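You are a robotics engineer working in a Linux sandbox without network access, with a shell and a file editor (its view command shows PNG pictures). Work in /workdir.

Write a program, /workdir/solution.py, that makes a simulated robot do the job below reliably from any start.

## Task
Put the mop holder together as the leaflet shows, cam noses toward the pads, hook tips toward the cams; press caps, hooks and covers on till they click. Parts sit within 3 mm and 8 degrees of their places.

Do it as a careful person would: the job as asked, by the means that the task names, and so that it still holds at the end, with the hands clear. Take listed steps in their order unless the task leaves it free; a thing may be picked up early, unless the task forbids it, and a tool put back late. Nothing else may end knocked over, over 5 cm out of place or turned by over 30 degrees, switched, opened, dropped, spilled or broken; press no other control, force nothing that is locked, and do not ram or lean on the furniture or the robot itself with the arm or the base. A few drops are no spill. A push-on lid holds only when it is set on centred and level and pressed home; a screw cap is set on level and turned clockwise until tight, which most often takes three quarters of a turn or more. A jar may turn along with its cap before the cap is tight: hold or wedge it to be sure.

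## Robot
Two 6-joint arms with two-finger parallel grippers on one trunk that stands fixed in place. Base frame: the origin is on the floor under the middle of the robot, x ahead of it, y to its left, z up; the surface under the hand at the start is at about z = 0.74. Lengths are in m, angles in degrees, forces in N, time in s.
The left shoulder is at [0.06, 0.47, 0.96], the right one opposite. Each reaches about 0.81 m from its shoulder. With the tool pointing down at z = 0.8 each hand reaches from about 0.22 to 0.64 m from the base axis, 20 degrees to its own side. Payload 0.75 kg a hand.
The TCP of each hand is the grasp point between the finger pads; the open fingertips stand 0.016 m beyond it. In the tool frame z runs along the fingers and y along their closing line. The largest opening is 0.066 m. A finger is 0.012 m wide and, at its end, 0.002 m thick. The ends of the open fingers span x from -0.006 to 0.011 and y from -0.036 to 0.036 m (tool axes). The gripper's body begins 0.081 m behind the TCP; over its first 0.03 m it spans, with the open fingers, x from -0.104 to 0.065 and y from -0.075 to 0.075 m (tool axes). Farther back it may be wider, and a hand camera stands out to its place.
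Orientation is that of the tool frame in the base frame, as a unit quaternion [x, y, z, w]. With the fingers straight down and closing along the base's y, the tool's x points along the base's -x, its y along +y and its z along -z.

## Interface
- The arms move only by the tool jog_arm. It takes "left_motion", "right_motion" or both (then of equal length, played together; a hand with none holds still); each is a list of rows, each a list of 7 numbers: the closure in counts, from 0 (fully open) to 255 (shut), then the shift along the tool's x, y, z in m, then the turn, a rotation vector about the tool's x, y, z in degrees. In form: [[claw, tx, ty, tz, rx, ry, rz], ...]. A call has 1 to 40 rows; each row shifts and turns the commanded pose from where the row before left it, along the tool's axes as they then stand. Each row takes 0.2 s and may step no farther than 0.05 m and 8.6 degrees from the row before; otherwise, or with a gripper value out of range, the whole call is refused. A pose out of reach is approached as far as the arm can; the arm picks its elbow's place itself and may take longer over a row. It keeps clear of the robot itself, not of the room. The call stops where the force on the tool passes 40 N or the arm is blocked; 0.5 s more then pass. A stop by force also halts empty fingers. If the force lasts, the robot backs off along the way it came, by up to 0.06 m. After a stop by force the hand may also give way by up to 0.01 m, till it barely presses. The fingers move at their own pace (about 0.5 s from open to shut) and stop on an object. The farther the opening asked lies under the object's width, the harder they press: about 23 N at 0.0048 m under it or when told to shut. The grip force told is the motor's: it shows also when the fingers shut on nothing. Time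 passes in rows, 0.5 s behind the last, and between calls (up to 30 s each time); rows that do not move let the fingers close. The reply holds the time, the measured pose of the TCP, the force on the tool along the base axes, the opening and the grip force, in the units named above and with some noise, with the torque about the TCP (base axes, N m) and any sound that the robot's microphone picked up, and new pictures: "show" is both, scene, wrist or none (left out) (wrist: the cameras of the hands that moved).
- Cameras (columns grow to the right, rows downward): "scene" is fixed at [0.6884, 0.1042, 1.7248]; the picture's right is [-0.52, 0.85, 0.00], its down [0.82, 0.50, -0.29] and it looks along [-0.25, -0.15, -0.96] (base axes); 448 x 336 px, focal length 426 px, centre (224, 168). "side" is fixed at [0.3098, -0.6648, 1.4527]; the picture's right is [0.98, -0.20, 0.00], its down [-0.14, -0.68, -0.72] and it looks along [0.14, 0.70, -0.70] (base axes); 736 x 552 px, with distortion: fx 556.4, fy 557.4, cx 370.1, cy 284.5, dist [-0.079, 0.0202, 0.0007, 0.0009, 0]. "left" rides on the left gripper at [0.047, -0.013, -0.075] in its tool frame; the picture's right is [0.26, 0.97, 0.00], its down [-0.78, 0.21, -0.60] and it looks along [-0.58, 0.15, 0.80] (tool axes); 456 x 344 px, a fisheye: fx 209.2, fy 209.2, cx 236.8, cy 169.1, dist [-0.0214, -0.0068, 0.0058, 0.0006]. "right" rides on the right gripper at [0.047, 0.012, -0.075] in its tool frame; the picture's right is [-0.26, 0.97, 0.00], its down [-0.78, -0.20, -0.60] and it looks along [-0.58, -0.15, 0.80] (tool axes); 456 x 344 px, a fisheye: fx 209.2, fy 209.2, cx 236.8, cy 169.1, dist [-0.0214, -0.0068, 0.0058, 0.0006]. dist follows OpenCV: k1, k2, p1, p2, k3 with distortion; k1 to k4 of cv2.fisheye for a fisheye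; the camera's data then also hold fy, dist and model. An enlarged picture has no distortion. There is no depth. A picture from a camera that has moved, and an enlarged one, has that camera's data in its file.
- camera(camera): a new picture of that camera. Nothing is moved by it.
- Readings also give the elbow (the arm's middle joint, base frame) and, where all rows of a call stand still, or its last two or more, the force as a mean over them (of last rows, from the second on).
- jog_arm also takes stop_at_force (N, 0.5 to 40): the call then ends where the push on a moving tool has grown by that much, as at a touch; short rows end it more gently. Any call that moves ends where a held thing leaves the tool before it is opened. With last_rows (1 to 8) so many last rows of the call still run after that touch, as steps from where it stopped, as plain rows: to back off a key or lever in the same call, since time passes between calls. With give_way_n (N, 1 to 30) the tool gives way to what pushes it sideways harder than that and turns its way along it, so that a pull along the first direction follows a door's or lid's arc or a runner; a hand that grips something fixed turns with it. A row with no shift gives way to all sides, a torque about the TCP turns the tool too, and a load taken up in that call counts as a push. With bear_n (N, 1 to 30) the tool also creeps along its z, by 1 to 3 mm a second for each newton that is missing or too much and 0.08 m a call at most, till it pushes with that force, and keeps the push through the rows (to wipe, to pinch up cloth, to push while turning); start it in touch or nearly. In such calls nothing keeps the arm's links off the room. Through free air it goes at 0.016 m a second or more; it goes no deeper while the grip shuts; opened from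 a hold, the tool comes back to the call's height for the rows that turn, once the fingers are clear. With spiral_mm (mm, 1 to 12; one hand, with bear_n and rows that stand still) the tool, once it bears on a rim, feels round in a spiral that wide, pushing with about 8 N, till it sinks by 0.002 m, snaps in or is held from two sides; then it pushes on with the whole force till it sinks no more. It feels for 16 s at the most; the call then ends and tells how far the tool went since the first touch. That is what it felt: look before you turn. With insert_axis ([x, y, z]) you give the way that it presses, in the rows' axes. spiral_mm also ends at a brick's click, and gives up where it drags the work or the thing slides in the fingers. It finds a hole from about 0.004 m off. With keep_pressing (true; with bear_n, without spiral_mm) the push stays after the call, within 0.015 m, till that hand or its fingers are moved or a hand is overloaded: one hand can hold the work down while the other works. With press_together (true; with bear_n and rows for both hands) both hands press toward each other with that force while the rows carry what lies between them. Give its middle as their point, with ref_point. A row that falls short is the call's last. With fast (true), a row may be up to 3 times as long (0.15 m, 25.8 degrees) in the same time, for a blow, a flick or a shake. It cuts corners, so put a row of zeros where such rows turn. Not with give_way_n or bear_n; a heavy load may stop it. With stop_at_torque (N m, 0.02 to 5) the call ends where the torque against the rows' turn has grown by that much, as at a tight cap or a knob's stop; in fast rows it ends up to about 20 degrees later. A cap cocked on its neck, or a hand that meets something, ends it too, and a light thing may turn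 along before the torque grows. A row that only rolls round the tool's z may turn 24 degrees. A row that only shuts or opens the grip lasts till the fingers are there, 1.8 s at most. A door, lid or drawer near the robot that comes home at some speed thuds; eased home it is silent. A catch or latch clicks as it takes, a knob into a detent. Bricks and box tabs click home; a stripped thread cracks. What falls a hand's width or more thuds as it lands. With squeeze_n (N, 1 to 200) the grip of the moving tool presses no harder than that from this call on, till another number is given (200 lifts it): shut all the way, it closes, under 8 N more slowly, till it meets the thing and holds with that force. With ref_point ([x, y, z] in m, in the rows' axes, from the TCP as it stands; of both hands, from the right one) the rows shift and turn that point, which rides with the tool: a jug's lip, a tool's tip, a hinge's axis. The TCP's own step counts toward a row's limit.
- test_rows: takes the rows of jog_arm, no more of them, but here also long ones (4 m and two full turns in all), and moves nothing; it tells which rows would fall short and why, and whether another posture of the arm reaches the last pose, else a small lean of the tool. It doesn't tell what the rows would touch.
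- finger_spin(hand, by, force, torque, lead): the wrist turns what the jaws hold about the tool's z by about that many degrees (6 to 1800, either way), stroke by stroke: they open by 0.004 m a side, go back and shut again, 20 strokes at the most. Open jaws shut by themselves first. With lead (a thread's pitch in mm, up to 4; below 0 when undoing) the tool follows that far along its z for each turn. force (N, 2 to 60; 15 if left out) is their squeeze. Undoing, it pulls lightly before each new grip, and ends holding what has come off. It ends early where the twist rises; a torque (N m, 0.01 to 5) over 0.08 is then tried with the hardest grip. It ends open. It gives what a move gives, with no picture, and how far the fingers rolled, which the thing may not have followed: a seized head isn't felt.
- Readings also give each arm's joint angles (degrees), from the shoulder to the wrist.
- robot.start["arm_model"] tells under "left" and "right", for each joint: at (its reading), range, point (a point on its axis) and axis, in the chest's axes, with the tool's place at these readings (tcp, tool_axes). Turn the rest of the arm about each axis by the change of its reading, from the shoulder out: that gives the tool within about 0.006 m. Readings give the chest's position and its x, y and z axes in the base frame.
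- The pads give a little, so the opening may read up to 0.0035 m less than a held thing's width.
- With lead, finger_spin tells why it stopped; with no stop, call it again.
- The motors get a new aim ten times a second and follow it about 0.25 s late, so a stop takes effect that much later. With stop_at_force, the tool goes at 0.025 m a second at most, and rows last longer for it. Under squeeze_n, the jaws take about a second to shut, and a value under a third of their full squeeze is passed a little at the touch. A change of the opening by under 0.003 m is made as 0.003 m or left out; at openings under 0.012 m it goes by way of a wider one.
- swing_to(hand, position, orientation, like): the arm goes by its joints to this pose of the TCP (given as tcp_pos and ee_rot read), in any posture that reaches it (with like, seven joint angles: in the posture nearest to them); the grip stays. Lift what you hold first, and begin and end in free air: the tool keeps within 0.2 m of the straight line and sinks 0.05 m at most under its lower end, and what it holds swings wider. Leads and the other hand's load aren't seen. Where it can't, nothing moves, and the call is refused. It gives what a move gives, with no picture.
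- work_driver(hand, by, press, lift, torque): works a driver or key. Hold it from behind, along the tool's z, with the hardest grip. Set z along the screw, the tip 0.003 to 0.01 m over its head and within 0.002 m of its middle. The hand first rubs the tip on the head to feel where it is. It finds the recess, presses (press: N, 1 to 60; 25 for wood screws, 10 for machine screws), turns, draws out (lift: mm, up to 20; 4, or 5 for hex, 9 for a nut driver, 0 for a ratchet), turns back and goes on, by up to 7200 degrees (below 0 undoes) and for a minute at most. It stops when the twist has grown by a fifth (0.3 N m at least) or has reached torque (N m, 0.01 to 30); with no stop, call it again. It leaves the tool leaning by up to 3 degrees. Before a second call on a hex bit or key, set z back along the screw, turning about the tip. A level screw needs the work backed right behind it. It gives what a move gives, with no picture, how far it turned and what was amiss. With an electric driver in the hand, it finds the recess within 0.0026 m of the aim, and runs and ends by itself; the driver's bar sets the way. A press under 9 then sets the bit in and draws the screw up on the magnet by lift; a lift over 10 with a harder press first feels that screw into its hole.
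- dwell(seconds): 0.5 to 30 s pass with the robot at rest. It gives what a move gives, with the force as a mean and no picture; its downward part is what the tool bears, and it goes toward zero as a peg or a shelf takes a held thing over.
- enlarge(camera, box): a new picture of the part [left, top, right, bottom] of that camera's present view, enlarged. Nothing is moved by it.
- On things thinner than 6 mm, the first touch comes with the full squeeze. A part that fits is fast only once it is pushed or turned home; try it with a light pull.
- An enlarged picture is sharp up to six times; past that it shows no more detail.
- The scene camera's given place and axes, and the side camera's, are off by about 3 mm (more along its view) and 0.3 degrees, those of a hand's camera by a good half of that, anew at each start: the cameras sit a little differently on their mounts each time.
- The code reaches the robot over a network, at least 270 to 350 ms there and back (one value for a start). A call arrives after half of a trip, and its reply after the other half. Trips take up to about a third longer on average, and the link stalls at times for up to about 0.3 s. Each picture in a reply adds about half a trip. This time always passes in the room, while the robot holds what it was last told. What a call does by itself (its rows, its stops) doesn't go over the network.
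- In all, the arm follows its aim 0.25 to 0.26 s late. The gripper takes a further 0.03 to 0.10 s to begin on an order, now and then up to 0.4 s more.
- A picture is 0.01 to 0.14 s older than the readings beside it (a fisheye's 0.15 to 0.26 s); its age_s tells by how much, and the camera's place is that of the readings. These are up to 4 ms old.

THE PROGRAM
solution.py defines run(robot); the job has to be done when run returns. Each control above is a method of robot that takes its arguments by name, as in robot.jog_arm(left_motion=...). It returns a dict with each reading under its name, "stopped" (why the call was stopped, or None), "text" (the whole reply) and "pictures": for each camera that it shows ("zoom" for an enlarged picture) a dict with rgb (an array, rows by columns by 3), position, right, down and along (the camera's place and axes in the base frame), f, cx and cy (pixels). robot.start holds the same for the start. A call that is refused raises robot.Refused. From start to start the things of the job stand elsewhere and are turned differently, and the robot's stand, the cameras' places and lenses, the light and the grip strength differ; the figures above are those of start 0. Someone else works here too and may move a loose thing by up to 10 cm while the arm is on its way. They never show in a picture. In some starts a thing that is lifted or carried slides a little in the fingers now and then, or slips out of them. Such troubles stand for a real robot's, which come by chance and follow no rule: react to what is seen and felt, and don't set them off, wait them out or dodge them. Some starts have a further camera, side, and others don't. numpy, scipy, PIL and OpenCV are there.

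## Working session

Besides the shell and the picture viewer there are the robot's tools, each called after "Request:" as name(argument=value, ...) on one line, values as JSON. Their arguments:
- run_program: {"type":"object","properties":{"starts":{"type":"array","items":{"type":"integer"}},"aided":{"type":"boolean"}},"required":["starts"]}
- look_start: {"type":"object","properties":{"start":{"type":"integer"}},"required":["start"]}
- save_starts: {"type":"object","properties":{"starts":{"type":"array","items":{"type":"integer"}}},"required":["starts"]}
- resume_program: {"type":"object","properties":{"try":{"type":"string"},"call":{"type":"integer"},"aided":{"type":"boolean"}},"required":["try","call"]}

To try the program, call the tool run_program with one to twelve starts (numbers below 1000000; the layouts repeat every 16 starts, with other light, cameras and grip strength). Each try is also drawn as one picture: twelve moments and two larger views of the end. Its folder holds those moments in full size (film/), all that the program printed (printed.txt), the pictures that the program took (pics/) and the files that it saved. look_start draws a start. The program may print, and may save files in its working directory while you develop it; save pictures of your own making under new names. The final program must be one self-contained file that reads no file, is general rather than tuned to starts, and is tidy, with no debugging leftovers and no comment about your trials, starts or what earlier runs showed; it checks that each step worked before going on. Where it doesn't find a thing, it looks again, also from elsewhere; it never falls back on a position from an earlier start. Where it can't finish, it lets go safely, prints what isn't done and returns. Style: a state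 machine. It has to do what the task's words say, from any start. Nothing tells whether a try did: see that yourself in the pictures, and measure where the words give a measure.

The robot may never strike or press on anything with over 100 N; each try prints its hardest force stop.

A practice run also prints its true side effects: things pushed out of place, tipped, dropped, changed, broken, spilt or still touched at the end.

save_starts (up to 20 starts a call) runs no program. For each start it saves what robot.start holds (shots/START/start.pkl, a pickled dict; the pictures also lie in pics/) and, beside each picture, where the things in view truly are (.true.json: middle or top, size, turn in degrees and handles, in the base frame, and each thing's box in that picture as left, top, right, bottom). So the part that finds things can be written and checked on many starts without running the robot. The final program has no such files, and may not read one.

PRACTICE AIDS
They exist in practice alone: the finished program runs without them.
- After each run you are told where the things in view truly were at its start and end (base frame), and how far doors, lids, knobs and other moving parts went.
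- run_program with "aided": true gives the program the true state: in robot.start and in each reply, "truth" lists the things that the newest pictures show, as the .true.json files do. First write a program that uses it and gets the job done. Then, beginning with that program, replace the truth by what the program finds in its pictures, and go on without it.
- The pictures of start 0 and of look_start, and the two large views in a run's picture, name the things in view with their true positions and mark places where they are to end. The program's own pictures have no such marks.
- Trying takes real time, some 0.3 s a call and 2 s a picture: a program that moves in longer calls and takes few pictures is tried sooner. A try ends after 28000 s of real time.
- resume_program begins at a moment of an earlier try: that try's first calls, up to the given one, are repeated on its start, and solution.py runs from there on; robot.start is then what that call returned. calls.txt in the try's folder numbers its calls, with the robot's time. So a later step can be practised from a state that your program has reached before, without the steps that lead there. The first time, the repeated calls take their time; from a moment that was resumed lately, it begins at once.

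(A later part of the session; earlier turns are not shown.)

View /tmp/a.png

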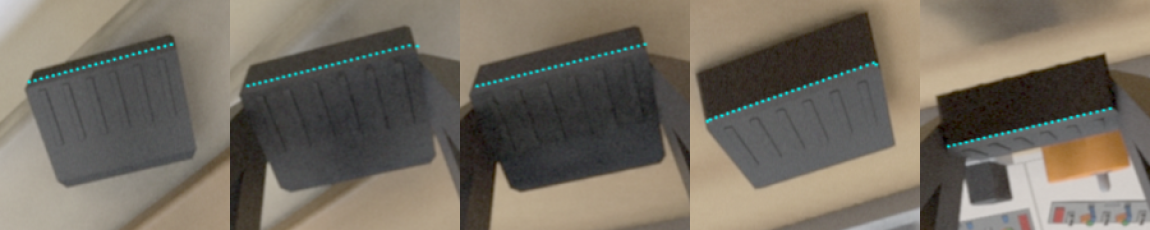

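```bash
cd /workdir && ls dev && wc -l dev/s[0-9]*_*.py && cat dev/build.sh && cat dev/s10_geometry.py dev/s20_things.py
```

```text
at.py
bak14
bak15
bak20
build.sh
cal1.pkl
calls.py
d1.py
d2.py
d3.py
d4.py
d5.py
d6.py
d7.py
dims.py
drops.py
e10.py
e11.py
e6.py
e8.py
e9.py
ed.py
ev.sh
ff.py
h1.py
h2.py
h3.py
h4.py
j1.py
j10.py
j2.py
j3.py
j4.py
j5.py
j6.py
j7.py
j8.py
j8b.py
j8c.py
j8d.py
j9.py
jj.py
jumps.py
k0.py
kin.py
lib.py
old_s80.txt
p1.py
rail.pkl
railx.py
rec.py
replay.py
res.py
rp.py
s10_geometry.py
s20_things.py
s30_view.py
s40_kinematics.py
s50_planning.py
s60_arm.py
s70_seeing.py
s80_job.py
show.py
snaps.py
t1.py
t2.py
t3.py
t4.py
tc.py
tilts.py
tr.sh
tt.py
tw.sh
util.py
v1.py
v2.py
v3.py
v4.py
v5.py
v6.py
v7.py
v8.py
x1.py
x2.py
  171 dev/s10_geometry.py
  181 dev/s20_things.py
  207 dev/s30_view.py
  101 dev/s40_kinematics.py
  233 dev/s50_planning.py
  212 dev/s60_arm.py
  291 dev/s70_seeing.py
  578 dev/s80_job.py
 1974 total
cd /workdir/dev; cat s[0-9]*_*.py $1 rec.py > ../solution.py; python3 -m py_compile ../solution.py; python3 -m pyflakes ../solution.py 2>/dev/null
import contextlib
import functools
import itertools
from dataclasses import dataclass, field, replace

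import cv2
import numpy as np
from scipy.spatial.transform import Rotation

MM = 0.001
DEG = np.pi / 180
UP = np.array([0.0, 0.0, 1.0])


# ---------------------------------------------------------------------------
# Poses: 4 x 4 matrices. A twist is a shift followed by a rotation vector.
# ---------------------------------------------------------------------------

def rot(axis, degrees):
    """Rotation matrix about x, y or z; a stack of them for an array of angles."""
    angle = np.asarray(degrees, float) * DEG
    i = "xyz".index(axis)
    j, k = (i + 1) % 3, (i + 2) % 3
    R = np.zeros(angle.shape + (3, 3))
    R[..., i, i] = 1
    R[..., j, j] = R[..., k, k] = np.cos(angle)
    R[..., k, j] = np.sin(angle)
    R[..., j, k] = -np.sin(angle)
    return R


def pose(R=np.eye(3), p=(0, 0, 0)):
    p = np.asarray(p, float)
    T = np.zeros(np.broadcast_shapes(R.shape[:-2], p.shape[:-1]) + (4, 4))
    T[..., :3, :3], T[..., :3, 3], T[..., 3, 3] = R, p, 1
    return T


def inv(T):
    return np.linalg.inv(T)


def apply(T, points):
    return np.asarray(points) @ T[:3, :3].T + T[:3, 3]


def shifted(T, shift):
    return pose(p=shift) @ T


def unit(v):
    return v / np.maximum(np.linalg.norm(v, axis=-1, keepdims=True), 1e-12)


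def from_twist(twist):
    return pose(Rotation.from_rotvec(twist[3:]).as_matrix(), twist[:3])


def to_twist(T):
    return np.concatenate([T[..., :3, 3], Rotation.from_matrix(T[..., :3, :3]).as_rotvec()], -1)


def angle_between(a, b):
    return np.arccos(np.clip(np.sum(unit(a) * unit(b), -1), -1, 1)) / DEG


def spread(mm, degrees):
    """Covariance of a twist, from the standard deviations of its shift and its turn."""
    return np.diag(np.r_[np.ones(3) * mm * MM, np.ones(3) * degrees * DEG] ** 2)


def adjoint(T):
    """Carries a twist from the frame T into the frame in which T is given."""
    A = np.zeros((6, 6))
    A[:3, :3] = A[3:, 3:] = T[:3, :3]
    A[:3, 3:] = np.cross(T[:3, 3], T[:3, :3].T).T
    return A


# ---------------------------------------------------------------------------
# Shapes: unions of convex solids, for ray casting, edge fitting and clearances
# ---------------------------------------------------------------------------

def rectangle(width, depth, z, x=0.0, y=0.0):
    corners = ((1, 1), (-1, 1), (-1, -1), (1, -1))
    return np.array([(x + i * width / 2, y + j * depth / 2, z) for i, j in corners]) * MM


def circle(diameter, z, x=0.0, y=0.0, angles=np.arange(0, 360, 15)):
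    r = diameter / 2
    return np.array([(x + r * np.cos(a), y + r * np.sin(a), z) for a in angles * DEG]) * MM


class Solid:
    """A convex solid lofted through rising rings of points, less an optional convex hole."""

    def __init__(self, colour, *rings, hole=None):
        self.colour, self.hole = np.array(colour, float), hole
        low, high = np.array(rings[:-1]), np.array(rings[1:])
        self.rings = rings = np.array(rings)
        self.points = rings.reshape(-1, 3)
        self.centre = self.points.mean(0)
        self.radius = np.linalg.norm(self.points - self.centre, axis=1).max()
        walls = unit(np.cross(np.roll(low, -1, 1) - low, high - low))
        lid = np.tile(UP, (1, rings.shape[1], 1))
        self.normals = np.vstack([walls.reshape(-1, 3), -UP, UP])
        self.offsets = np.r_[np.sum(walls * low, -1).ravel(), -rings[0, 0, 2], rings[-1, 0, 2]]
        around = (rings, np.roll(rings, -1, 1), np.vstack([-lid, walls]), np.vstack([walls, lid]))
        upward = (low, high, np.roll(walls, 1, 1), walls)
        # Each edge: its two ends and the normals of its two faces.
        self.edges = np.vstack([np.stack(e, 2).reshape(-1, 4, 3) for e in (around, upward)])
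        if hole:
            self.edges = np.vstack([self.edges, hole.edges])

    def span(self, origin, rays):
        """Where rays enter and leave the solid, and through which faces."""
        slope = rays @ self.normals.T
        slope[np.abs(slope) < 1e-12] = 1e-12
        reach = (self.offsets - self.normals @ origin) / slope
        enter, leave = np.where(slope < 0, reach, -np.inf), np.where(slope > 0, reach, np.inf)
        return enter.max(1), leave.min(1), enter.argmax(1), leave.argmin(1)

    def hit(self, origin, rays):
        """Distance to the surface along each ray, the normal there, and whether it is in the hole."""
        near, far, face, _ = self.span(origin, rays)
        normal, sunk = self.normals[face], np.zeros(len(rays), bool)
        if self.hole:
            hole_near, hole_far, _, hole_face = self.hole.span(origin, rays)
            sunk = (hole_near < near + 1e-7) & (near < hole_far)
            near = np.where(sunk, hole_far, near)
            normal[sunk] = -self.hole.normals[hole_face[sunk]]
        return np.where((near < far - 1e-7) & (near > 0), near, np.inf), normal, sunk


def block(colour, width, depth, bottom, top, x=0.0, y=0.0, hole=None):
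    rings = rectangle(width, depth, bottom, x, y), rectangle(width, depth, top, x, y)
    return Solid(colour, *rings, hole=hole)


def rod(colour, profile, x=0.0, y=0.0):
    return Solid(colour, *[circle(diameter, z, x, y) for diameter, z in profile])


class Shape:
    def __init__(self, *solids):
        self.solids = solids
        self.points = np.vstack([s.points for s in solids])
        self.edges = np.vstack([s.edges for s in solids])
        self.centre = (self.points.min(0) + self.points.max(0)) / 2
        self.radius = np.linalg.norm(self.points - self.centre, axis=1).max()


def cast(bodies, origin, rays):
    """Casts unit rays at (shape, pose) pairs: distance, shaded colour and number of the body hit."""
    depth = np.full(len(rays), np.inf)
    colour = np.full((len(rays), 3), np.nan)
    owner = np.full(len(rays), -1)
    for number, (shape, T) in enumerate(bodies):
        start, local = apply(inv(T), origin), rays @ T[:3, :3]
        for solid in shape.solids:
            offset = solid.centre - start
            close = np.flatnonzero(offset @ offset - (local @ offset) ** 2 < solid.radius ** 2)
            if not len(close):
                continue
            distance, normal, sunk = solid.hit(start, local[close])
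            first = distance < depth[close]
            light = (0.62 + 0.38 * np.clip(normal @ T[2, :3], -0.3, 1)) * np.where(sunk, 0.72, 1)
            hits = close[first]
            depth[hits], owner[hits] = distance[first], number
            colour[hits] = light[first, None] * solid.colour
    return depth, colour, owner


# ---------------------------------------------------------------------------
# The things of the job, in millimetres. The rail's frame lies on the board under
# the rail's middle: x runs from each pin to its pad, y from the hooks to the pins.
# ---------------------------------------------------------------------------

GREY, WOOD, BEIGE, BLACK = (150, 153, 157), (168, 137, 100), (160, 150, 130), (40, 40, 40)
ORANGE, GREEN, RED, BLUE = (215, 105, 25), (55, 138, 62), (190, 76, 72), (70, 118, 178)

BOARD_LEVEL = 0.749
BOARD_LOW, BOARD_HIGH = np.array([-420, -205]) * MM, np.array([420, 145]) * MM
PINS = [(x, 16) for x in (-120, -20, 80)]
POCKETS = [(x, 14) for x in (-67, 33, 133)]
SOCKETS = [(x, -30) for x in (-120, -20, 80)]
BOSSES = [(-167, 0), (167, 0)]
STAND_HOLES = [(x, -100) for x in (180, 240, 300)]


def make_rail():
    solids = [block(GREY, 379.6, 89.6, 0.4, 7.9)]
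    for at in PINS:
        solids.append(rod(GREY, [(9.9, 7.9), (9.9, 31.2), (9.2, 32.6)], *at))
        solids.append(rod(GREY, [(5.6, 32.6), (5.6, 38.8), (3.1, 41.1)], *at))
    for at in POCKETS:
        hole = block(GREY, 13.2, 37.2, 8, 17.7, *at)
        solids.append(block(GREY, 18.6, 42.7, 7.9, 17.7, *at, hole=hole))
    for at in SOCKETS:
        hole = block(GREY, 9, 9, 8, 15.8, *at)
        solids.append(block(GREY, 15.7, 15.7, 7.9, 15.8, *at, hole=hole))
        solids.append(block((66, 67, 69), 9.2, 9.2, 7.9, 8.1, *at))
    for x, y in BOSSES:
        sizes = (15.8, 47.9, 7.9), (15.8, 47.9, 14.2), (13.1, 45.1, 17.3)
        solids.append(Solid(GREY, *[rectangle(*size, x, y) for size in sizes]))
        solids += [rod((70, 70, 70), [(6, 17), (6, 17.35)], x, screw) for screw in (-13, 13)]
    return Shape(*solids)


def make_bench():
    """The hooks' stand, the brackets round the rail, the board and the table."""
    solids = [block(WOOD, 160, 28, 0, 14, *STAND_HOLES[1])]
    for i, j in itertools.product((-1, 1), repeat=2):
        solids.append(block(BLACK, 29, 8, 0, 6, i * 184.5, j * 50))
        solids.append(block(BLACK, 8, 29, 0, 6, i * 195, j * 39.5))
    board, table = block(WOOD, 840, 350, -9, 0, 0, -30), block(BEIGE, 2000, 540, -30, -9, 0, 26)
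    return Shape(*solids, board, table)


def make_cam():
    def ring(z):
        return np.vstack([circle(15.7, z, 17, 0, np.linspace(-69.3, 69.3, 11)),
                          circle(27.7, z, 0, 0, np.linspace(69.3, 290.7, 17))])
    bore = rod(ORANGE, [(10.9, 0.3), (10.9, 23.7)])
    return Shape(Solid(ORANGE, ring(0.3), ring(23.7), hole=bore))


def make_pad():
    sizes = (9, 32.7, 0.3), (12, 35.8, 3.4), (12, 35.8, 27.2), (10.4, 34.2, 28)
    return Shape(Solid(BLACK, *[rectangle(*size) for size in sizes]))


def make_cap():
    rings = [circle(*size) for size in ((20.9, 0.2), (20.9, 11.6), (11, 13.3), (1, 14))]
    return Shape(Solid(GREEN, *rings, hole=rod(GREEN, [(6.6, 0.2), (6.6, 9)])))


def make_hook():
    peg = Solid(BLUE, rectangle(5, 5, 0), rectangle(7.8, 7.8, 3), rectangle(7.8, 7.8, 11))
    return Shape(peg, block(BLUE, 11.5, 11.7, 11, 13), block(BLUE, 11.3, 7.8, 13, 54.2),
                 block(BLUE, 11.4, 19.6, 54.2, 60.7, 0, 5.9))


def make_cover():
    return Shape(block(RED, 24.5, 57, 0.1, 14.9, hole=block(RED, 17, 49, 0.1, 11)))


RAIL, BENCH = make_rail(), make_bench()


def finger_shape(gap):
    """The tapering ends of both fingers, in the tool's frame."""
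    half = gap / MM / 2
    return Shape(*[Solid(BLACK, rectangle(35.8, 18.1, -30, -1.6, s * (half + 13.65)),
                         rectangle(10.1, 1.5, 16, 2, s * (half + 0.75))) for s in (-1, 1)])


def palm_shape(gap):
    """The rest of the hand but for its camera: knuckles, slide, wrist and the housing at its back."""
    knuckle = (42, -81, -6), (56, -45, -3), (56, -37, -3), (40, -29, -2)
    solids = [Solid(BLACK, *[rectangle(width, 22, z, x, s * (gap / MM / 2 + 16))
                             for width, z, x in knuckle]) for s in (-1, 1)]
    housing = (22, -138, -76), (58, -113, -89), (8, -91, -103)
    solids.append(Solid(BLACK, *[rectangle(width, 44, z, x) for width, z, x in housing]))
    return Shape(*solids, block(BLACK, 70, 150, -113, -81, -6), block(BLACK, 66, 56, -225, -113, -3),
                 block(BLACK, 40, 30, -135, -113, -52))


def camera_shape(side):
    y = 14.5 if side == "right" else -14.5
    return Shape(Solid(BLACK, rectangle(6, 18, -71.5, 54, y), rectangle(24, 22, -83, 53, y),
                       rectangle(8, 18, -95, 52, y)))


PINCH = np.array([2, 0, 14]) * MM   # where the fingertips bear on a thing, in the tool's frame
TIPS = np.array([2, 0, 16]) * MM    # the end of the shut fingers


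@dataclass
class Grip:
    """A way to pinch a part; at heading 0 the fingers close along its y."""
    heading: float
    point: tuple
    width: float
    cost: float = 0.0
    tilts: tuple = (0, 180)   # least and greatest lean of the tool from the part's axis
    overhang: float = 0.0     # how far the part juts out above the fingers


@dataclass(eq=False)
class Kind:
    name: str
    shape: Shape
    places: list        # of its seats on the rail
    level: float        # of its foot when it is seated
    entry: float        # how far above that it first meets the rail
    guided: float       # and from where on its seat surely guides it
    turns: tuple        # turns about its axis that leave it the same
    rests: list         # how it can lie on a flat top
    grips: list
    clicks: bool
    push: float         # the hardest push, in N, to give it while it is between the fingers
    slack: tuple = (2.5, 4, 8, 12)           # mm sideways and upward, degrees of tilt and turn on its seat
    grasps: np.ndarray = field(init=False)   # tool poses in the part's frame
    widths: np.ndarray = field(init=False)   # between the shut fingers
    spans: np.ndarray = field(init=False)    # that the open fingers have to pass
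    costs: np.ndarray = field(init=False)

    def __post_init__(self):
        found = []
        for grip, flip, tilt in itertools.product(self.grips, (0, 180), range(-175, 181, 5)):
            if grip.tilts[0] <= abs(tilt) <= grip.tilts[1]:
                R = rot("z", grip.heading + flip) @ rot("y", 180 - tilt)
                found.append((pose(R, np.array(grip.point) * MM - R @ PINCH), grip.width * MM,
                              (grip.width + 2 * grip.overhang) * MM, grip.cost))
        self.grasps, self.widths, self.spans, self.costs = (np.array(column) for column in zip(*found))

    def lying(self, R, centre, level):
        """Its pose when it is turned by R, has its centre over this point and stands on this level."""
        turned = self.shape.points @ R.T
        return pose(R, [*(centre[:2] - (R @ self.shape.centre)[:2]), level - turned[:, 2].min()])


UPRIGHT, UPSIDE_DOWN = np.eye(3), rot("x", 180)

CAM = Kind("cam", make_cam(), PINS, 8, 33, 19, (0,), [UPRIGHT, rot("x", 90) @ rot("z", -20.7)],
           [Grip(heading, (0, 0, 12), 28, abs(heading) / 30) for heading in (-16, -8, 0, 8, 16)]
           + [Grip(90, (5.5, 0, 12), 39, 2.0)], clicks=False, push=4, slack=(2, 2, 4, 4.5))
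PAD = Kind("pad", make_pad(), POCKETS, 8, 10, 3.5, (0, 180),
           [UPRIGHT, rot("y", 90), rot("x", 90), UPSIDE_DOWN],
           [Grip(0, (0, 0, 17.5), 36)]
           + [Grip(90, (0, y, z), 12, 0.5 + abs(y) / 12 + (z - 17.5) / 4)
              for y, z in ((0, 17.5), (-8, 18.5), (8, 18.5), (-11.5, 21), (11.5, 21))],
           clicks=False, push=4, slack=(1.4, 1.6, 2.5, 2))
CAP = Kind("cap", make_cap(), PINS, 32.6, 8.5, 3.5, tuple(range(0, 360, 15)),
           [UPRIGHT, rot("x", 90), UPSIDE_DOWN],
           [Grip(heading, (0, 0, z), 21, cost)
            for heading in range(0, 180, 15) for z, cost in ((5.5, 0.0), (7, 0.4))],
           clicks=True, push=19)
HOOK = Kind("hook", make_hook(), SOCKETS, 5, 11, 4.5, (0,),
            [rot("y", 90), rot("y", -90), rot("x", 92.3), rot("x", -76.7)],
            [Grip(90, (0, 0, z), 12, abs(z - 34) / 20) for z in (26, 34, 44)]
            + [Grip(0, (0, 0, z), 8, 1.5, (tilt, 180 - tilt), overhang=12) for z, tilt in ((24, 45), (28, 55))],
            clicks=True, push=29)
COVER = Kind("cover", make_cover(), BOSSES, 8, 9.4, 3.5, (0, 180),
             [UPRIGHT, rot("y", 90), UPSIDE_DOWN],
             [Grip(90, (0, y, z), 25, abs(y) / 12 + (z - 6) / 6)
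              for y in (-16, -8, 0, 8, 16) for z in (6, 8.5)]
             + [Grip(0, (0, 0, 7.5), 58, 1.0)], clicks=True, push=9)

KINDS = (CAM, PAD, CAP, HOOK, COVER)
LEAFLET_STEPS = ((CAM, PAD), (CAP,), (HOOK, COVER))
```

```bash
cd /workdir && cat dev/s80_job.py
```

```text
# ---------------------------------------------------------------------------
# What is known of the work: the rail, its seats and the loose parts
# ---------------------------------------------------------------------------

@dataclass(eq=False)
class Seat:
    kind: Kind
    T: np.ndarray
    filled: bool = False    # a part has been seen to sit right on it
    fast: bool = False      # and has clicked home
    presses: int = 0
    setbacks: int = 0

    @property
    def done(self):
        return self.filled and (self.fast or not self.kind.clicks)

    @property
    def pending(self):
        """Whether there is more to try; a part that sits right but won't click doesn't hold up the rest."""
        return not self.done and not (self.filled and self.presses >= MOST_PRESSES)

    def hypotheses(self):
        """How a part may sit on it, as (pose, covariance) pairs: home first, then stuck on its way."""
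        stuck = [(shifted(self.T, height * MM * UP), spread((1.5, 1.5, 2.5), (6, 6, 7)))
                 for height in np.arange(4, self.kind.guided + 7, 6)]
        return [(self.T, spread((0.5, 0.5, 1), (1, 1, 6 if self.kind is CAM else 1.5))), *stuck]

    def misfit(self, T):
        """How far a part is from sitting right: sideways and upward in mm, its tilt and turn in degrees."""
        local = inv(self.T) @ T
        period = 360 / len(self.kind.turns)
        turn = (np.arctan2(local[1, 0], local[0, 0]) / DEG + period / 2) % period - period / 2
        return np.abs([np.linalg.norm(local[:2, 3]) / MM, local[2, 3] / MM, angle_between(local[:3, 2], UP), turn])

    def holds(self, T):
        return np.all(self.misfit(T) < self.kind.slack)

    def carries(self, T):
        """Whether a part is on this seat at all, however badly."""
        return np.all(self.misfit(T)[:3] < (11, self.kind.entry, 25))


class Work:
    def __init__(self, rail):
        self.bench = self.rail = rail   # the bench's frame is that of the rail within its brackets
        self.seats = [Seat(kind, self.at(*place, kind.level)) for kind in KINDS for place in kind.places]
        self.cam_under = dict(zip(self.seats_of(CAP), self.seats_of(CAM)))
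        self.loose = []

    def at(self, x, y, z):
        """The bench's frame, moved to a point of it that is given in mm."""
        return self.bench @ pose(p=np.array([x, y, z]) * MM)

    def move_rail(self, T):
        for seat in self.seats:
            seat.T = T @ inv(self.rail) @ seat.T
        self.rail = T

    def seated(self, but=None):
        return [(seat.kind.shape, seat.T) for seat in self.seats if seat.filled and seat is not but]

    def bodies(self, but=None):
        return self.seated() + [(part.kind.shape, part.T) for part in self.loose if part is not but]

    def terrain(self, but=None):
        return Terrain(self.bench, [(RAIL, self.rail), *self.bodies(but)])

    def terrain_at_turn_of(self, part):
        """The terrain when the part is the last of its kind to be fitted."""
        earlier = KINDS[:KINDS.index(part.kind) + 1]
        fitted = [(seat.kind.shape, seat.T) for seat in self.seats if seat.kind in earlier]
        waiting = [(other.kind.shape, other.T) for other in self.loose if other.kind not in earlier]
        return Terrain(self.bench, [(RAIL, self.rail), *fitted, *waiting])

    def seats_of(self, kind):
        return [seat for seat in self.seats if seat.kind is kind]

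    def is_capped(self, seat):
        return any(cap.filled and cam is seat for cap, cam in self.cam_under.items())

    def free_seats(self, kind):
        return [seat for seat in self.seats_of(kind) if not seat.filled]

    def missing(self, kinds=KINDS):
        return any(sum(part.kind is kind for part in self.loose) < len(self.free_seats(kind)) for kind in kinds)

    def parts_for(self, seat):
        """The loose parts that may go to a seat; one that is on a seat already stays with that."""
        parts = [part for part in self.loose if part.kind is seat.kind]
        own = [part for part in parts if seat.carries(part.T)]
        if own or self.is_capped(seat):
            return own
        return [part for part in parts if not any(other.carries(part.T) for other in self.free_seats(seat.kind))]

    def observe(self, scene):
        """Brings the loose parts and the free seats up to date with a picture; returns the fresh sightings."""
        fresh = []
        for kind in filter(self.free_seats, KINDS):
            expected = [guess for seat in self.free_seats(kind) for guess in seat.hypotheses()]
            if kind is HOOK:
                expected += [(self.at(*hole, level), spread(2.5, lean))
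                             for hole in STAND_HOLES for level, lean in ((3, 1.5), (6, 10))]
            fresh += scene.find(kind, [guess for guess in expected if scene.faces(guess[0])], self.seated())
        self.loose = [part for part in self.loose if not scene.lacks(part.kind, part.T)]
        for part in fresh:
            twins = [old for old in self.loose if old not in fresh and old.is_near(part)]
            if all(part.merit > old.merit - 0.05 for old in twins):
                self.loose = [old for old in self.loose if old not in twins]
                holding = [seat for seat in self.free_seats(part.kind) if seat.holds(part.T)]
                if holding:
                    holding[0].filled = True
                else:
                    self.loose.append(part)
        trace('saw', parts=[(p.kind.name, *(apply(inv(self.rail), p.centre) / MM).round().astype(int).tolist()) for p in fresh])
        return fresh

    def review(self, seat, scene):
        """Checks a filled seat in a picture. A part that doesn't sit right counts as loose again."""
        if seat.fast and not scene.lacks(seat.kind, seat.T):
            return
        home, *stuck = (scene.examine(seat.kind, *guess, self.seated(but=seat)) for guess in seat.hypotheses())
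        seen = max(home, *stuck, key=lambda sighting: sighting.merit + 0.05 * (sighting is home))
        trace('review', kind=seat.kind.name, seen=seen, scene=scene, misfit=seat.misfit(seen.T), rival=max(s.merit for s in stuck) - home.merit)
        if not (seen.sound and seat.holds(seen.T)):
            seat.filled = seat.fast = False
            seat.setbacks += 1
            self.loose.append(seen)
            trace('BAD SEAT')


# ---------------------------------------------------------------------------
# The job, as a state machine: each state is a method that returns the next one
# ---------------------------------------------------------------------------

PARKED = np.array([-15.0, -12, 95, 0, 95, -15])
SURVEYING = np.array([59.0, 15, 67, 0, 98, 47])
HOVER = 50 * MM
# Places for a hand's camera over its own half of the board, in the bench's frame.
RAIL_LOOKOUTS = [(130, -140, 300), (100, -160, 220), (160, -190, 260)]
LOOKOUTS = [(130, -135, 300), (310, -135, 300)]
FURTHER_LOOKOUTS = [(20, -40, 200), (200, -40, 200), (370, -40, 200), (340, -250, 220), (120, -250, 220)]
MOST_SETBACKS, MOST_MISSES, MOST_PRESSES, MOST_STATES = 10, 6, 5, 1000
HARDEST_PRESS = 34


class Assembly:
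    def __init__(self, robot):
        self.robot = robot
        self.arms = [Arm(robot, "left"), Arm(robot, "right")]
        self.arm = None         # the one at work; the other is parked
        self.work = None
        self.steps_done = 0     # of the leaflet
        self.inspected = False  # whether the rail has been looked over since it was last touched
        self.seat = self.part = self.plan = None
        self.held = None        # the part's pose in the hand, as last seen
        self.misses = 0         # of the seat, with the present grasp

    def run(self):
        state = self.find_rail
        for _ in range(MOST_STATES):
            state = self.step(state)
            if state is None:
                break
        self.finish()

    def step(self, state):
        try:
            return state()
        except (Interrupted, self.robot.Refused) as stop:
            trace('STOPPED', why=str(stop))
            return self.recover

    # --- helpers ---

    def use(self, arm):
        if self.arm not in (None, arm):
            self.travel(self.arm.calibration.hand(PARKED))
        self.arm = arm
        return arm

    def arms_in_turn(self):
        """Both arms, the one at work first, each with the sign of its half of the rail."""
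        arms = sorted(self.arms, key=lambda arm: arm is not self.arm)
        return [(arm, np.sign(apply(inv(self.work.bench), arm.chain.shoulder)[0])) for arm in arms]

    def look_at(self, point, half=100):
        """A scene from the hand's camera. Where it shows the rail, the hand is located by that."""
        view, work = self.arm.look(point, half), self.work
        held = [] if self.held is None else [(self.part.kind.shape, self.arm.hand @ self.held)]
        located = fix_hand(self.arm, view, work.rail, [(BENCH, work.bench), *work.bodies()], held)
        return Scene(view, work.rail, work.bench, self.arm.bodies(), located)

    def travel(self, target):
        """Takes the hand to a pose, with its part or else with open fingers."""
        if self.held is None:
            self.arm.claw = 0
        load = [] if self.held is None else apply(self.held, surface_points(self.part.kind.shape, 6 * MM))
        self.arm.travel(target, self.work.terrain(), load)

    def go_to_lookout(self, arm, x, y, height):
        """Takes a hand over a point of the bench's frame, leaning as far as its reach needs."""
        self.use(arm)
        point = self.work.at(x, y, height)[:3, 3]
        leans = Rotation.from_rotvec(np.arange(0, 50, 5)[:, None] * DEG * arm.chain.lean_axis(point))
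        hands = pose(leans.as_matrix() @ rot("z", 12 * arm.chain.signs[0]) @ rot("y", 180), point)
        self.travel(hands[posture_cost(arm.calibration, hands).argmin()])

    def look_from(self, arm, x, y, height):
        self.go_to_lookout(arm, x, y, height)
        return self.look_at(self.work.at(x - 10 * np.sign(x), y + 90, 0)[:3, 3], 103)

    def has_part(self):
        return self.held is not None and self.arm.gap > 3 * MM

    def look_at_held(self):
        return self.look_at(apply(self.arm.hand @ self.held, self.part.kind.shape.centre / 2))

    def measure_held(self, scene):
        """Measures how the part sits in the fingers; tells whether it could be made out."""
        arm, kind = self.arm, self.part.kind
        expected, A = arm.hand @ inv(self.plan.grasp), adjoint(self.plan.grasp @ pose(p=PINCH))
        steady, slid = (A @ doubt @ A.T for doubt in (spread((1.5, 0.35, 1.5), 1.5), spread((5, 0.6, 5), (4, 18, 4))))

        def rating(sighting):
            way = apply(sighting.T, kind.shape.points) - apply(expected, kind.shape.points)
            return sighting.merit - 0.009 * np.linalg.norm(way, axis=1).max() / MM

        seen = max((scene.examine(kind, expected, doubt, self.work.seated(), trials=trials)
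                    for doubt, trials in ((steady, 900), (slid / 5, 2000), (slid, 4000))), key=rating)
        if seen.sound:
            T, surprise = seen.weighed_against(expected, steady)
            if surprise > 14:
                T = seen.weighed_against(expected, slid)[0]
                self.plan.grasp = inv(T) @ arm.hand
            self.held = inv(arm.hand) @ T
        trace('held', seen=seen, scene=scene, change=to_twist(inv(expected) @ arm.hand @ self.held), fixed=scene.located, chi=seen.weighed_against(expected, steady)[1])
        return seen.sound

    def let_go(self):
        arm = self.arm
        arm.set_gap(self.work.terrain().widest_gap(arm.side, shifted(arm.hand, 2 * MM * UP), self.plan.span))
        self.held, self.inspected = None, False
        arm.rise(HOVER)

    def replan(self, to_seat):
        """Finds the held part another goal; at worst it goes back to where it lay."""
        self.plan.grasp = inv(self.held)
        plan = Planner(self.arms, self.work.terrain(), self.part.kind, self.seat.T).from_hand(self.plan, to_seat)
        self.plan = plan or replace(self.plan, goal=self.part.T, final=False)
        self.seat.setbacks += 1
        return self.carry

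    def plan_aside(self, part):
        """Plans to set a part down on a bare patch of the board; tells whether that can be done."""
        for seat in self.work.free_seats(part.kind):
            plan = Planner(self.arms, self.work.terrain(part), part.kind, seat.T).from_table(part.T, fewest_moves=2)
            if plan:
                self.plan, self.part, self.seat = plan, part, seat
                return True
        return False

    def gets_cut_off(self, part):
        """Whether a part lies behind the rail so that those fitted before it would be in the hand's way."""
        seats = self.work.free_seats(part.kind)
        if not seats or seats[0].setbacks > 2 or apply(inv(self.work.rail), part.centre)[1] < RAIL.points[:, 1].max():
            return False
        return Planner(self.arms, self.work.terrain_at_turn_of(part), part.kind, seats[0].T).pickup_cost(part.T) > 8

    # --- states ---

    def find_rail(self):
        """Finds the rail with a fixed camera, else with a hand's camera, which tells its place only roughly."""
        for arm in self.arms:
            arm.line_to(arm.chain.tool(PARKED), ROW_SHIFT)
        fixed_cameras = [name for name in ("scene", "side") if name in self.robot.start["pictures"]]
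        for camera in fixed_cameras * 2:
            rail = locate_rail(self.robot, camera, spread(6, (0.3, 0.3, 1.5)))
            if rail is not None:
                self.work = Work(rail)
                return self.calibrate
        for arm in self.arms:
            arm.calibration.loosen(base=spread((20, 20, 8), (0.5, 0.5, 2.5)))
        for arm in self.arms:
            arm.follow(SURVEYING[None])
            rail = locate_rail(self.robot, arm.side, spread((6, 6, 12), (4, 4, 2)))
            arm.follow(PARKED[None])
            if rail is not None:
                self.work = Work(shifted(rail, (BOARD_LEVEL - rail[2, 3]) * UP))
                return self.calibrate
        return None

    def calibrate(self):
        """Locates each hand and its camera by the rail, and takes stock of the parts."""
        for arm, way in reversed(self.arms_in_turn()):
            middle = self.work.at(way * 120, 0, 0)[:3, 3]
            self.go_to_lookout(arm, way * 130, -140, 300)
            arm.set_gap(25 * MM)
            fix_mount(arm, arm.look(apply(arm.hand, PINCH), 80))
            for x, y, height in RAIL_LOOKOUTS:
                self.go_to_lookout(arm, way * x, y, height)
                scene = self.look_at(middle)
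                if scene.located:
                    break
            else:
                return None
            balance_white(arm, scene.view, self.work.rail)
            self.go_to_lookout(arm, way * 130, -30, 110)
            self.look_at(middle)
            for x, y, height in LOOKOUTS:
                self.work.observe(self.look_from(arm, way * x, y, height))
        return self.choose

    def refind_rail(self):
        """The rail wasn't seen in its place: measures where it lies, so that the work can go on there."""
        work = self.work
        self.seat.setbacks += 1
        fitted = [(shape, inv(work.rail) @ T) for shape, T in work.seated()]
        arms = self.arms_in_turn()[:1 if self.has_part() else 2]
        for (arm, way), (x, y, height) in itertools.product(arms, RAIL_LOOKOUTS):
            self.go_to_lookout(arm, way * x, y, height)
            view = arm.look(work.at(way * 80, 0, 0)[:3, 3], 103)
            rough = spot_rail(view)
            rail = None if rough is None else measure_rail(view, rough, spread(6, (4, 1, 2)), arm.bodies(), fitted)
            if rail is not None and angle_between(rail[:3, 2], UP) < 7 and self.seat.setbacks <= MOST_SETBACKS:
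                trace('rail', change=to_twist(inv(work.rail) @ rail))
                if np.abs(apply(rail, RAIL.points) - apply(work.rail, RAIL.points)).max() > 3 * MM:
                    work.move_rail(rail)
                for either in self.arms:
                    either.calibration.loosen(base=spread(2, 0.2))
                return self.replan(to_seat=True) if self.has_part() else self.inspect
        return None

    def search(self):
        """Looks for lost parts from ever more places."""
        self.seat.setbacks += 1
        for lookouts in (LOOKOUTS, FURTHER_LOOKOUTS):
            for (arm, way), (x, y, height) in itertools.product(self.arms_in_turn(), lookouts):
                if self.work.missing(KINDS if lookouts is LOOKOUTS else [self.seat.kind]):
                    self.work.observe(self.look_from(arm, way * x, y, height))
        if self.work.missing([self.seat.kind]):
            self.seat.setbacks += 3
        return self.choose

    def choose(self):
        """Takes up the first step of the leaflet that isn't done, with the seat that is hardest to reach."""
        kinds = itertools.chain(*LEAFLET_STEPS[:self.steps_done + 1])
        seats = next(filter(None, ([seat for seat in self.work.seats_of(kind) if seat.pending] for kind in kinds)), [])
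        if not seats:
            return self.next_step if self.inspected else self.inspect
        if any(seat.setbacks > MOST_SETBACKS for seat in seats):
            return None
        for self.seat in (seat for seat in seats if seat.filled):
            return self.press
        if any(self.gets_cut_off(part) and self.plan_aside(part) for part in self.work.loose):
            return self.approach
        terrains, options = functools.lru_cache(None)(self.work.terrain), []
        for seat in seats:
            plans = [(Planner(self.arms, terrains(part), seat.kind, seat.T).from_table(part.T), part, seat)
                     for part in self.work.parts_for(seat)]
            options += sorted((option for option in plans if option[0]), key=lambda option: option[0].cost)[:1]
        if not options:
            self.seat = seats[0]
            return self.make_room
        self.plan, self.part, self.seat = max(options, key=lambda option: (option[2] is self.seat, option[0].cost))
        return self.approach

    def next_step(self):
        self.steps_done += 1
        return self.choose if self.steps_done < len(LEAFLET_STEPS) else None

    def make_room(self):
        """No part can be taken for the seat: sets aside another part that crowds one, else looks anew."""
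        wanted = self.work.parts_for(self.seat)
        self.seat.setbacks += 1
        for part, other in itertools.product(wanted, self.work.loose):
            if other not in wanted and np.linalg.norm(part.centre - other.centre) < 70 * MM and self.plan_aside(other):
                return self.approach
        self.work.loose = [part for part in self.work.loose if part not in wanted]
        return self.search

    def approach(self):
        """Hovers over the part and looks whether it lies as it was thought to."""
        arm, before = self.use(self.plan.arm), self.part
        self.travel(shifted(before.T @ self.plan.grasp, HOVER * UP))
        scene = self.look_at(before.centre, 80)
        self.work.loose.remove(before)
        near = [part for part in self.work.observe(scene) if part.is_near(before) and part in self.work.loose]
        if not near:
            return self.search if self.work.missing([before.kind]) else self.choose
        self.part = near[0]
        alike = self.part.T @ pose(rot("z", before.kind.turns))
        changes = np.linalg.norm(to_twist(inv(before.T) @ alike).reshape(-1, 2, 3), axis=2) / (MM, DEG)
        self.part.T = alike[changes[:, 1].argmin()]
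        trace('hover', seen=self.part, scene=scene, change=to_twist(inv(before.T) @ self.part.T), fixed=scene.located)
        has_room = self.work.terrain(self.part).openings(arm.side, self.part.T @ self.plan.grasp, self.plan.span)
        if has_room and np.all(changes[changes[:, 1].argmin()] < (10, 12)):
            return self.grasp
        self.seat.setbacks += 1
        return self.choose

    def grasp(self):
        arm, part, plan = self.arm, self.part, self.plan
        target = part.T @ plan.grasp
        arm.set_gap(self.work.terrain(part).widest_gap(arm.side, target, plan.span))
        stages = descent(apply(part.T, part.kind.shape.points)[:, 2].max() - apply(target, PINCH)[2] + 10 * MM, 4)
        arm.poise(target, PINCH, stages)
        arm.ease(target, PINCH, stages)
        trace('at', error=to_twist(inv(target) @ arm.hand))
        if np.linalg.norm(apply(arm.hand, PINCH) - apply(target, PINCH)) < 4 * MM:
            arm.set_gap(0)
            trace('grip', gap=arm.gap, width=plan.width)
            if -5.5 * MM < arm.gap - plan.width < 3.5 * MM:
                self.work.loose.remove(part)
                self.held, self.misses = inv(plan.grasp), 0
                is_down = self.seat.carries(part.T) and self.seat.misfit(part.T)[1] < 2
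                return self.turn if is_down or self.work.is_capped(self.seat) else self.lift
        arm.failures.append(target)
        return self.recover

    def turn(self):
        """Sets a part straight that is down on its seat already."""
        alike = self.seat.T @ pose(rot("z", self.part.kind.turns))
        goal = alike[(alike[:, :3, 0] @ self.part.T[:3, 0]).argmax()]
        self.arm.line_to(goal @ inv(self.part.T) @ self.arm.hand)
        return self.release

    def lift(self):
        self.arm.line_to(shifted(self.arm.hand, 22 * MM * UP), 8 * MM)
        if not self.has_part():
            return self.recover
        self.measure_held(self.look_at_held())
        return self.carry

    def carry(self):
        above = (self.part.kind.entry * self.plan.final + 20) * MM
        self.travel(shifted(self.plan.goal, above * UP) @ inv(self.held))
        return self.check_hold

    def check_hold(self):
        """Over the goal: is the part still in the fingers, and so that it can go there?"""
        arm, plan = self.arm, self.plan
        if not self.has_part():
            return self.recover
        scene, cam = self.look_at_held(), self.work.cam_under.get(self.seat)
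        seen = self.measure_held(scene)
        if not plan.final:
            return self.set_down
        if not scene.located:
            return self.refind_rail
        if cam and scene.lacks(CAM, cam.T):
            cam.filled = False
            return self.replan(to_seat=False)
        if not seen or self.misses >= MOST_MISSES or self.seat.setbacks > MOST_SETBACKS:
            arm.failures.append(plan.goal @ plan.grasp)
            return self.replan(to_seat=False)
        hand = shifted(plan.goal, 1.5 * MM * UP) @ inv(self.held)
        if self.work.terrain().openings(arm.side, hand, plan.span) and within_limits(arm.calibration.joints(hand), -2):
            return self.insert
        return self.replan(to_seat=True)

    def set_down(self):
        arm, kind, goal = self.arm, self.part.kind, self.plan.goal
        target, centre = shifted(goal, -MM * UP) @ inv(self.held), apply(self.held, kind.shape.centre)
        arm.poise(target, centre, descent(10 * MM, 3))
        arm.ease(target, centre, descent(10 * MM, 3))
        trace('down', error=to_twist(inv(goal) @ arm.hand @ self.held))
        self.let_go()
        self.part.T = goal
        self.work.loose.append(self.part)
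        return self.choose

    def insert(self):
        """Eases the part onto its seat and pushes it down. Where it catches, it is lifted for another go."""
        arm, kind, goal = self.arm, self.part.kind, self.plan.goal
        aside = rot("z", 120 * self.misses)[:, 0] * 0.6 * MM * (self.misses > 1)
        guided = goal @ pose(p=kind.guided * MM * UP + aside)
        stages, clicks = descent(max(kind.entry - kind.guided + 7, 16) * MM, 7), arm.clicks
        arm.poise(guided @ inv(self.held), self.held[:3, 3], stages)
        self.measure_held(self.look_at_held())
        arm.ease(guided @ inv(self.held), self.held[:3, 3], stages)
        trace('in', error=to_twist(inv(guided) @ arm.hand @ self.held))
        height = (arm.hand @ self.held)[2, 3] - goal[2, 3]
        if height < (kind.guided + 3.5) * MM:
            height = arm.push_down(self.held[:3, 3], height, kind.push)
        self.seat.fast = kind.clicks and arm.clicks > clicks
        if height < 4 * MM or self.seat.fast:
            return self.release
        self.misses += 1
        trace('MISS')
        arm.rise((kind.entry + 18) * MM - height)
        return self.check_hold

    def release(self):
        self.let_go()
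        self.seat.filled = True
        return self.verify

    def verify(self):
        seat = self.seat
        self.arm.set_gap(MAX_GAP)
        scene = self.look_at(apply(seat.T, seat.kind.shape.centre))
        if not scene.located:
            return self.refind_rail
        self.work.review(seat, scene)
        return self.choose

    def press(self):
        """Presses a part that is on its seat with the shut fingers till it clicks."""
        seat = self.seat
        top = apply(seat.T, seat.kind.shape.points[:, 2].max() * UP)
        planned = plan_press(self.arms, self.work.terrain(), top)
        if not planned:
            return None
        arm, target = self.use(planned[0]), shifted(planned[1], 2 * MM * UP)
        self.travel(shifted(target, 25 * MM * UP))
        if not self.look_at(top).located:
            return self.refind_rail
        arm.set_gap(0)
        clicks = arm.clicks
        seat.presses += 1
        arm.poise(target, TIPS, descent(10 * MM, 4))
        arm.ease(target, TIPS, descent(10 * MM, 4))
        arm.push_down(TIPS, apply(arm.hand, TIPS)[2] - top[2], HARDEST_PRESS)
        arm.rise(35 * MM)
        seat.fast, self.inspected = arm.clicks > clicks, False
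        return self.verify

    def inspect(self):
        """Looks over all that is on the rail before the leaflet's next step, and at the end."""
        for arm, way in self.arms_in_turn():
            self.go_to_lookout(arm, way * 85, -135, 170)
            scene = self.look_at(apply(self.work.rail, np.array([way * 85, 0, 20]) * MM))
            if not scene.located:
                return self.refind_rail
            for seat in self.work.seats:
                if seat.filled and way * apply(inv(self.work.rail), seat.T[:3, 3])[0] > 0:
                    self.work.review(seat, scene)
        self.inspected = True
        return self.choose

    def recover(self):
        """After a stop, a missed grasp or a lost part: gets clear and looks how things stand."""
        arm = self.arm
        if self.seat is None:
            return None
        if self.has_part():
            self.misses += 2
            return self.lift
        self.held = None
        arm.set_gap(arm.gap + 10 * MM)
        arm.line_to(shifted(arm.hand, HOVER * UP))
        arm.set_gap(MAX_GAP)
        self.work.observe(self.look_at(np.r_[arm.hand[:2, 3], self.work.bench[2, 3]], 103))
        return self.search

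    def finish(self):
        """Puts down what is still held, takes the hands clear and tells what isn't done."""
        with contextlib.suppress(Interrupted, self.robot.Refused):
            if self.has_part():
                self.replan(to_seat=False)
                self.carry()
                self.set_down()
        with contextlib.suppress(Interrupted, self.robot.Refused):
            self.use(None)
        if self.work is None:
            print("Not done: the rail wasn't found.")
            return
        for seat in self.work.seats:
            if not seat.done:
                fault = "hasn't clicked home" if seat.filled else "isn't in place"
                print(f"Not done: the {seat.kind.name} at {seat.T[:2, 3].round(3).tolist()} {fault}.")


def run(robot):
    Assembly(robot).run()
```

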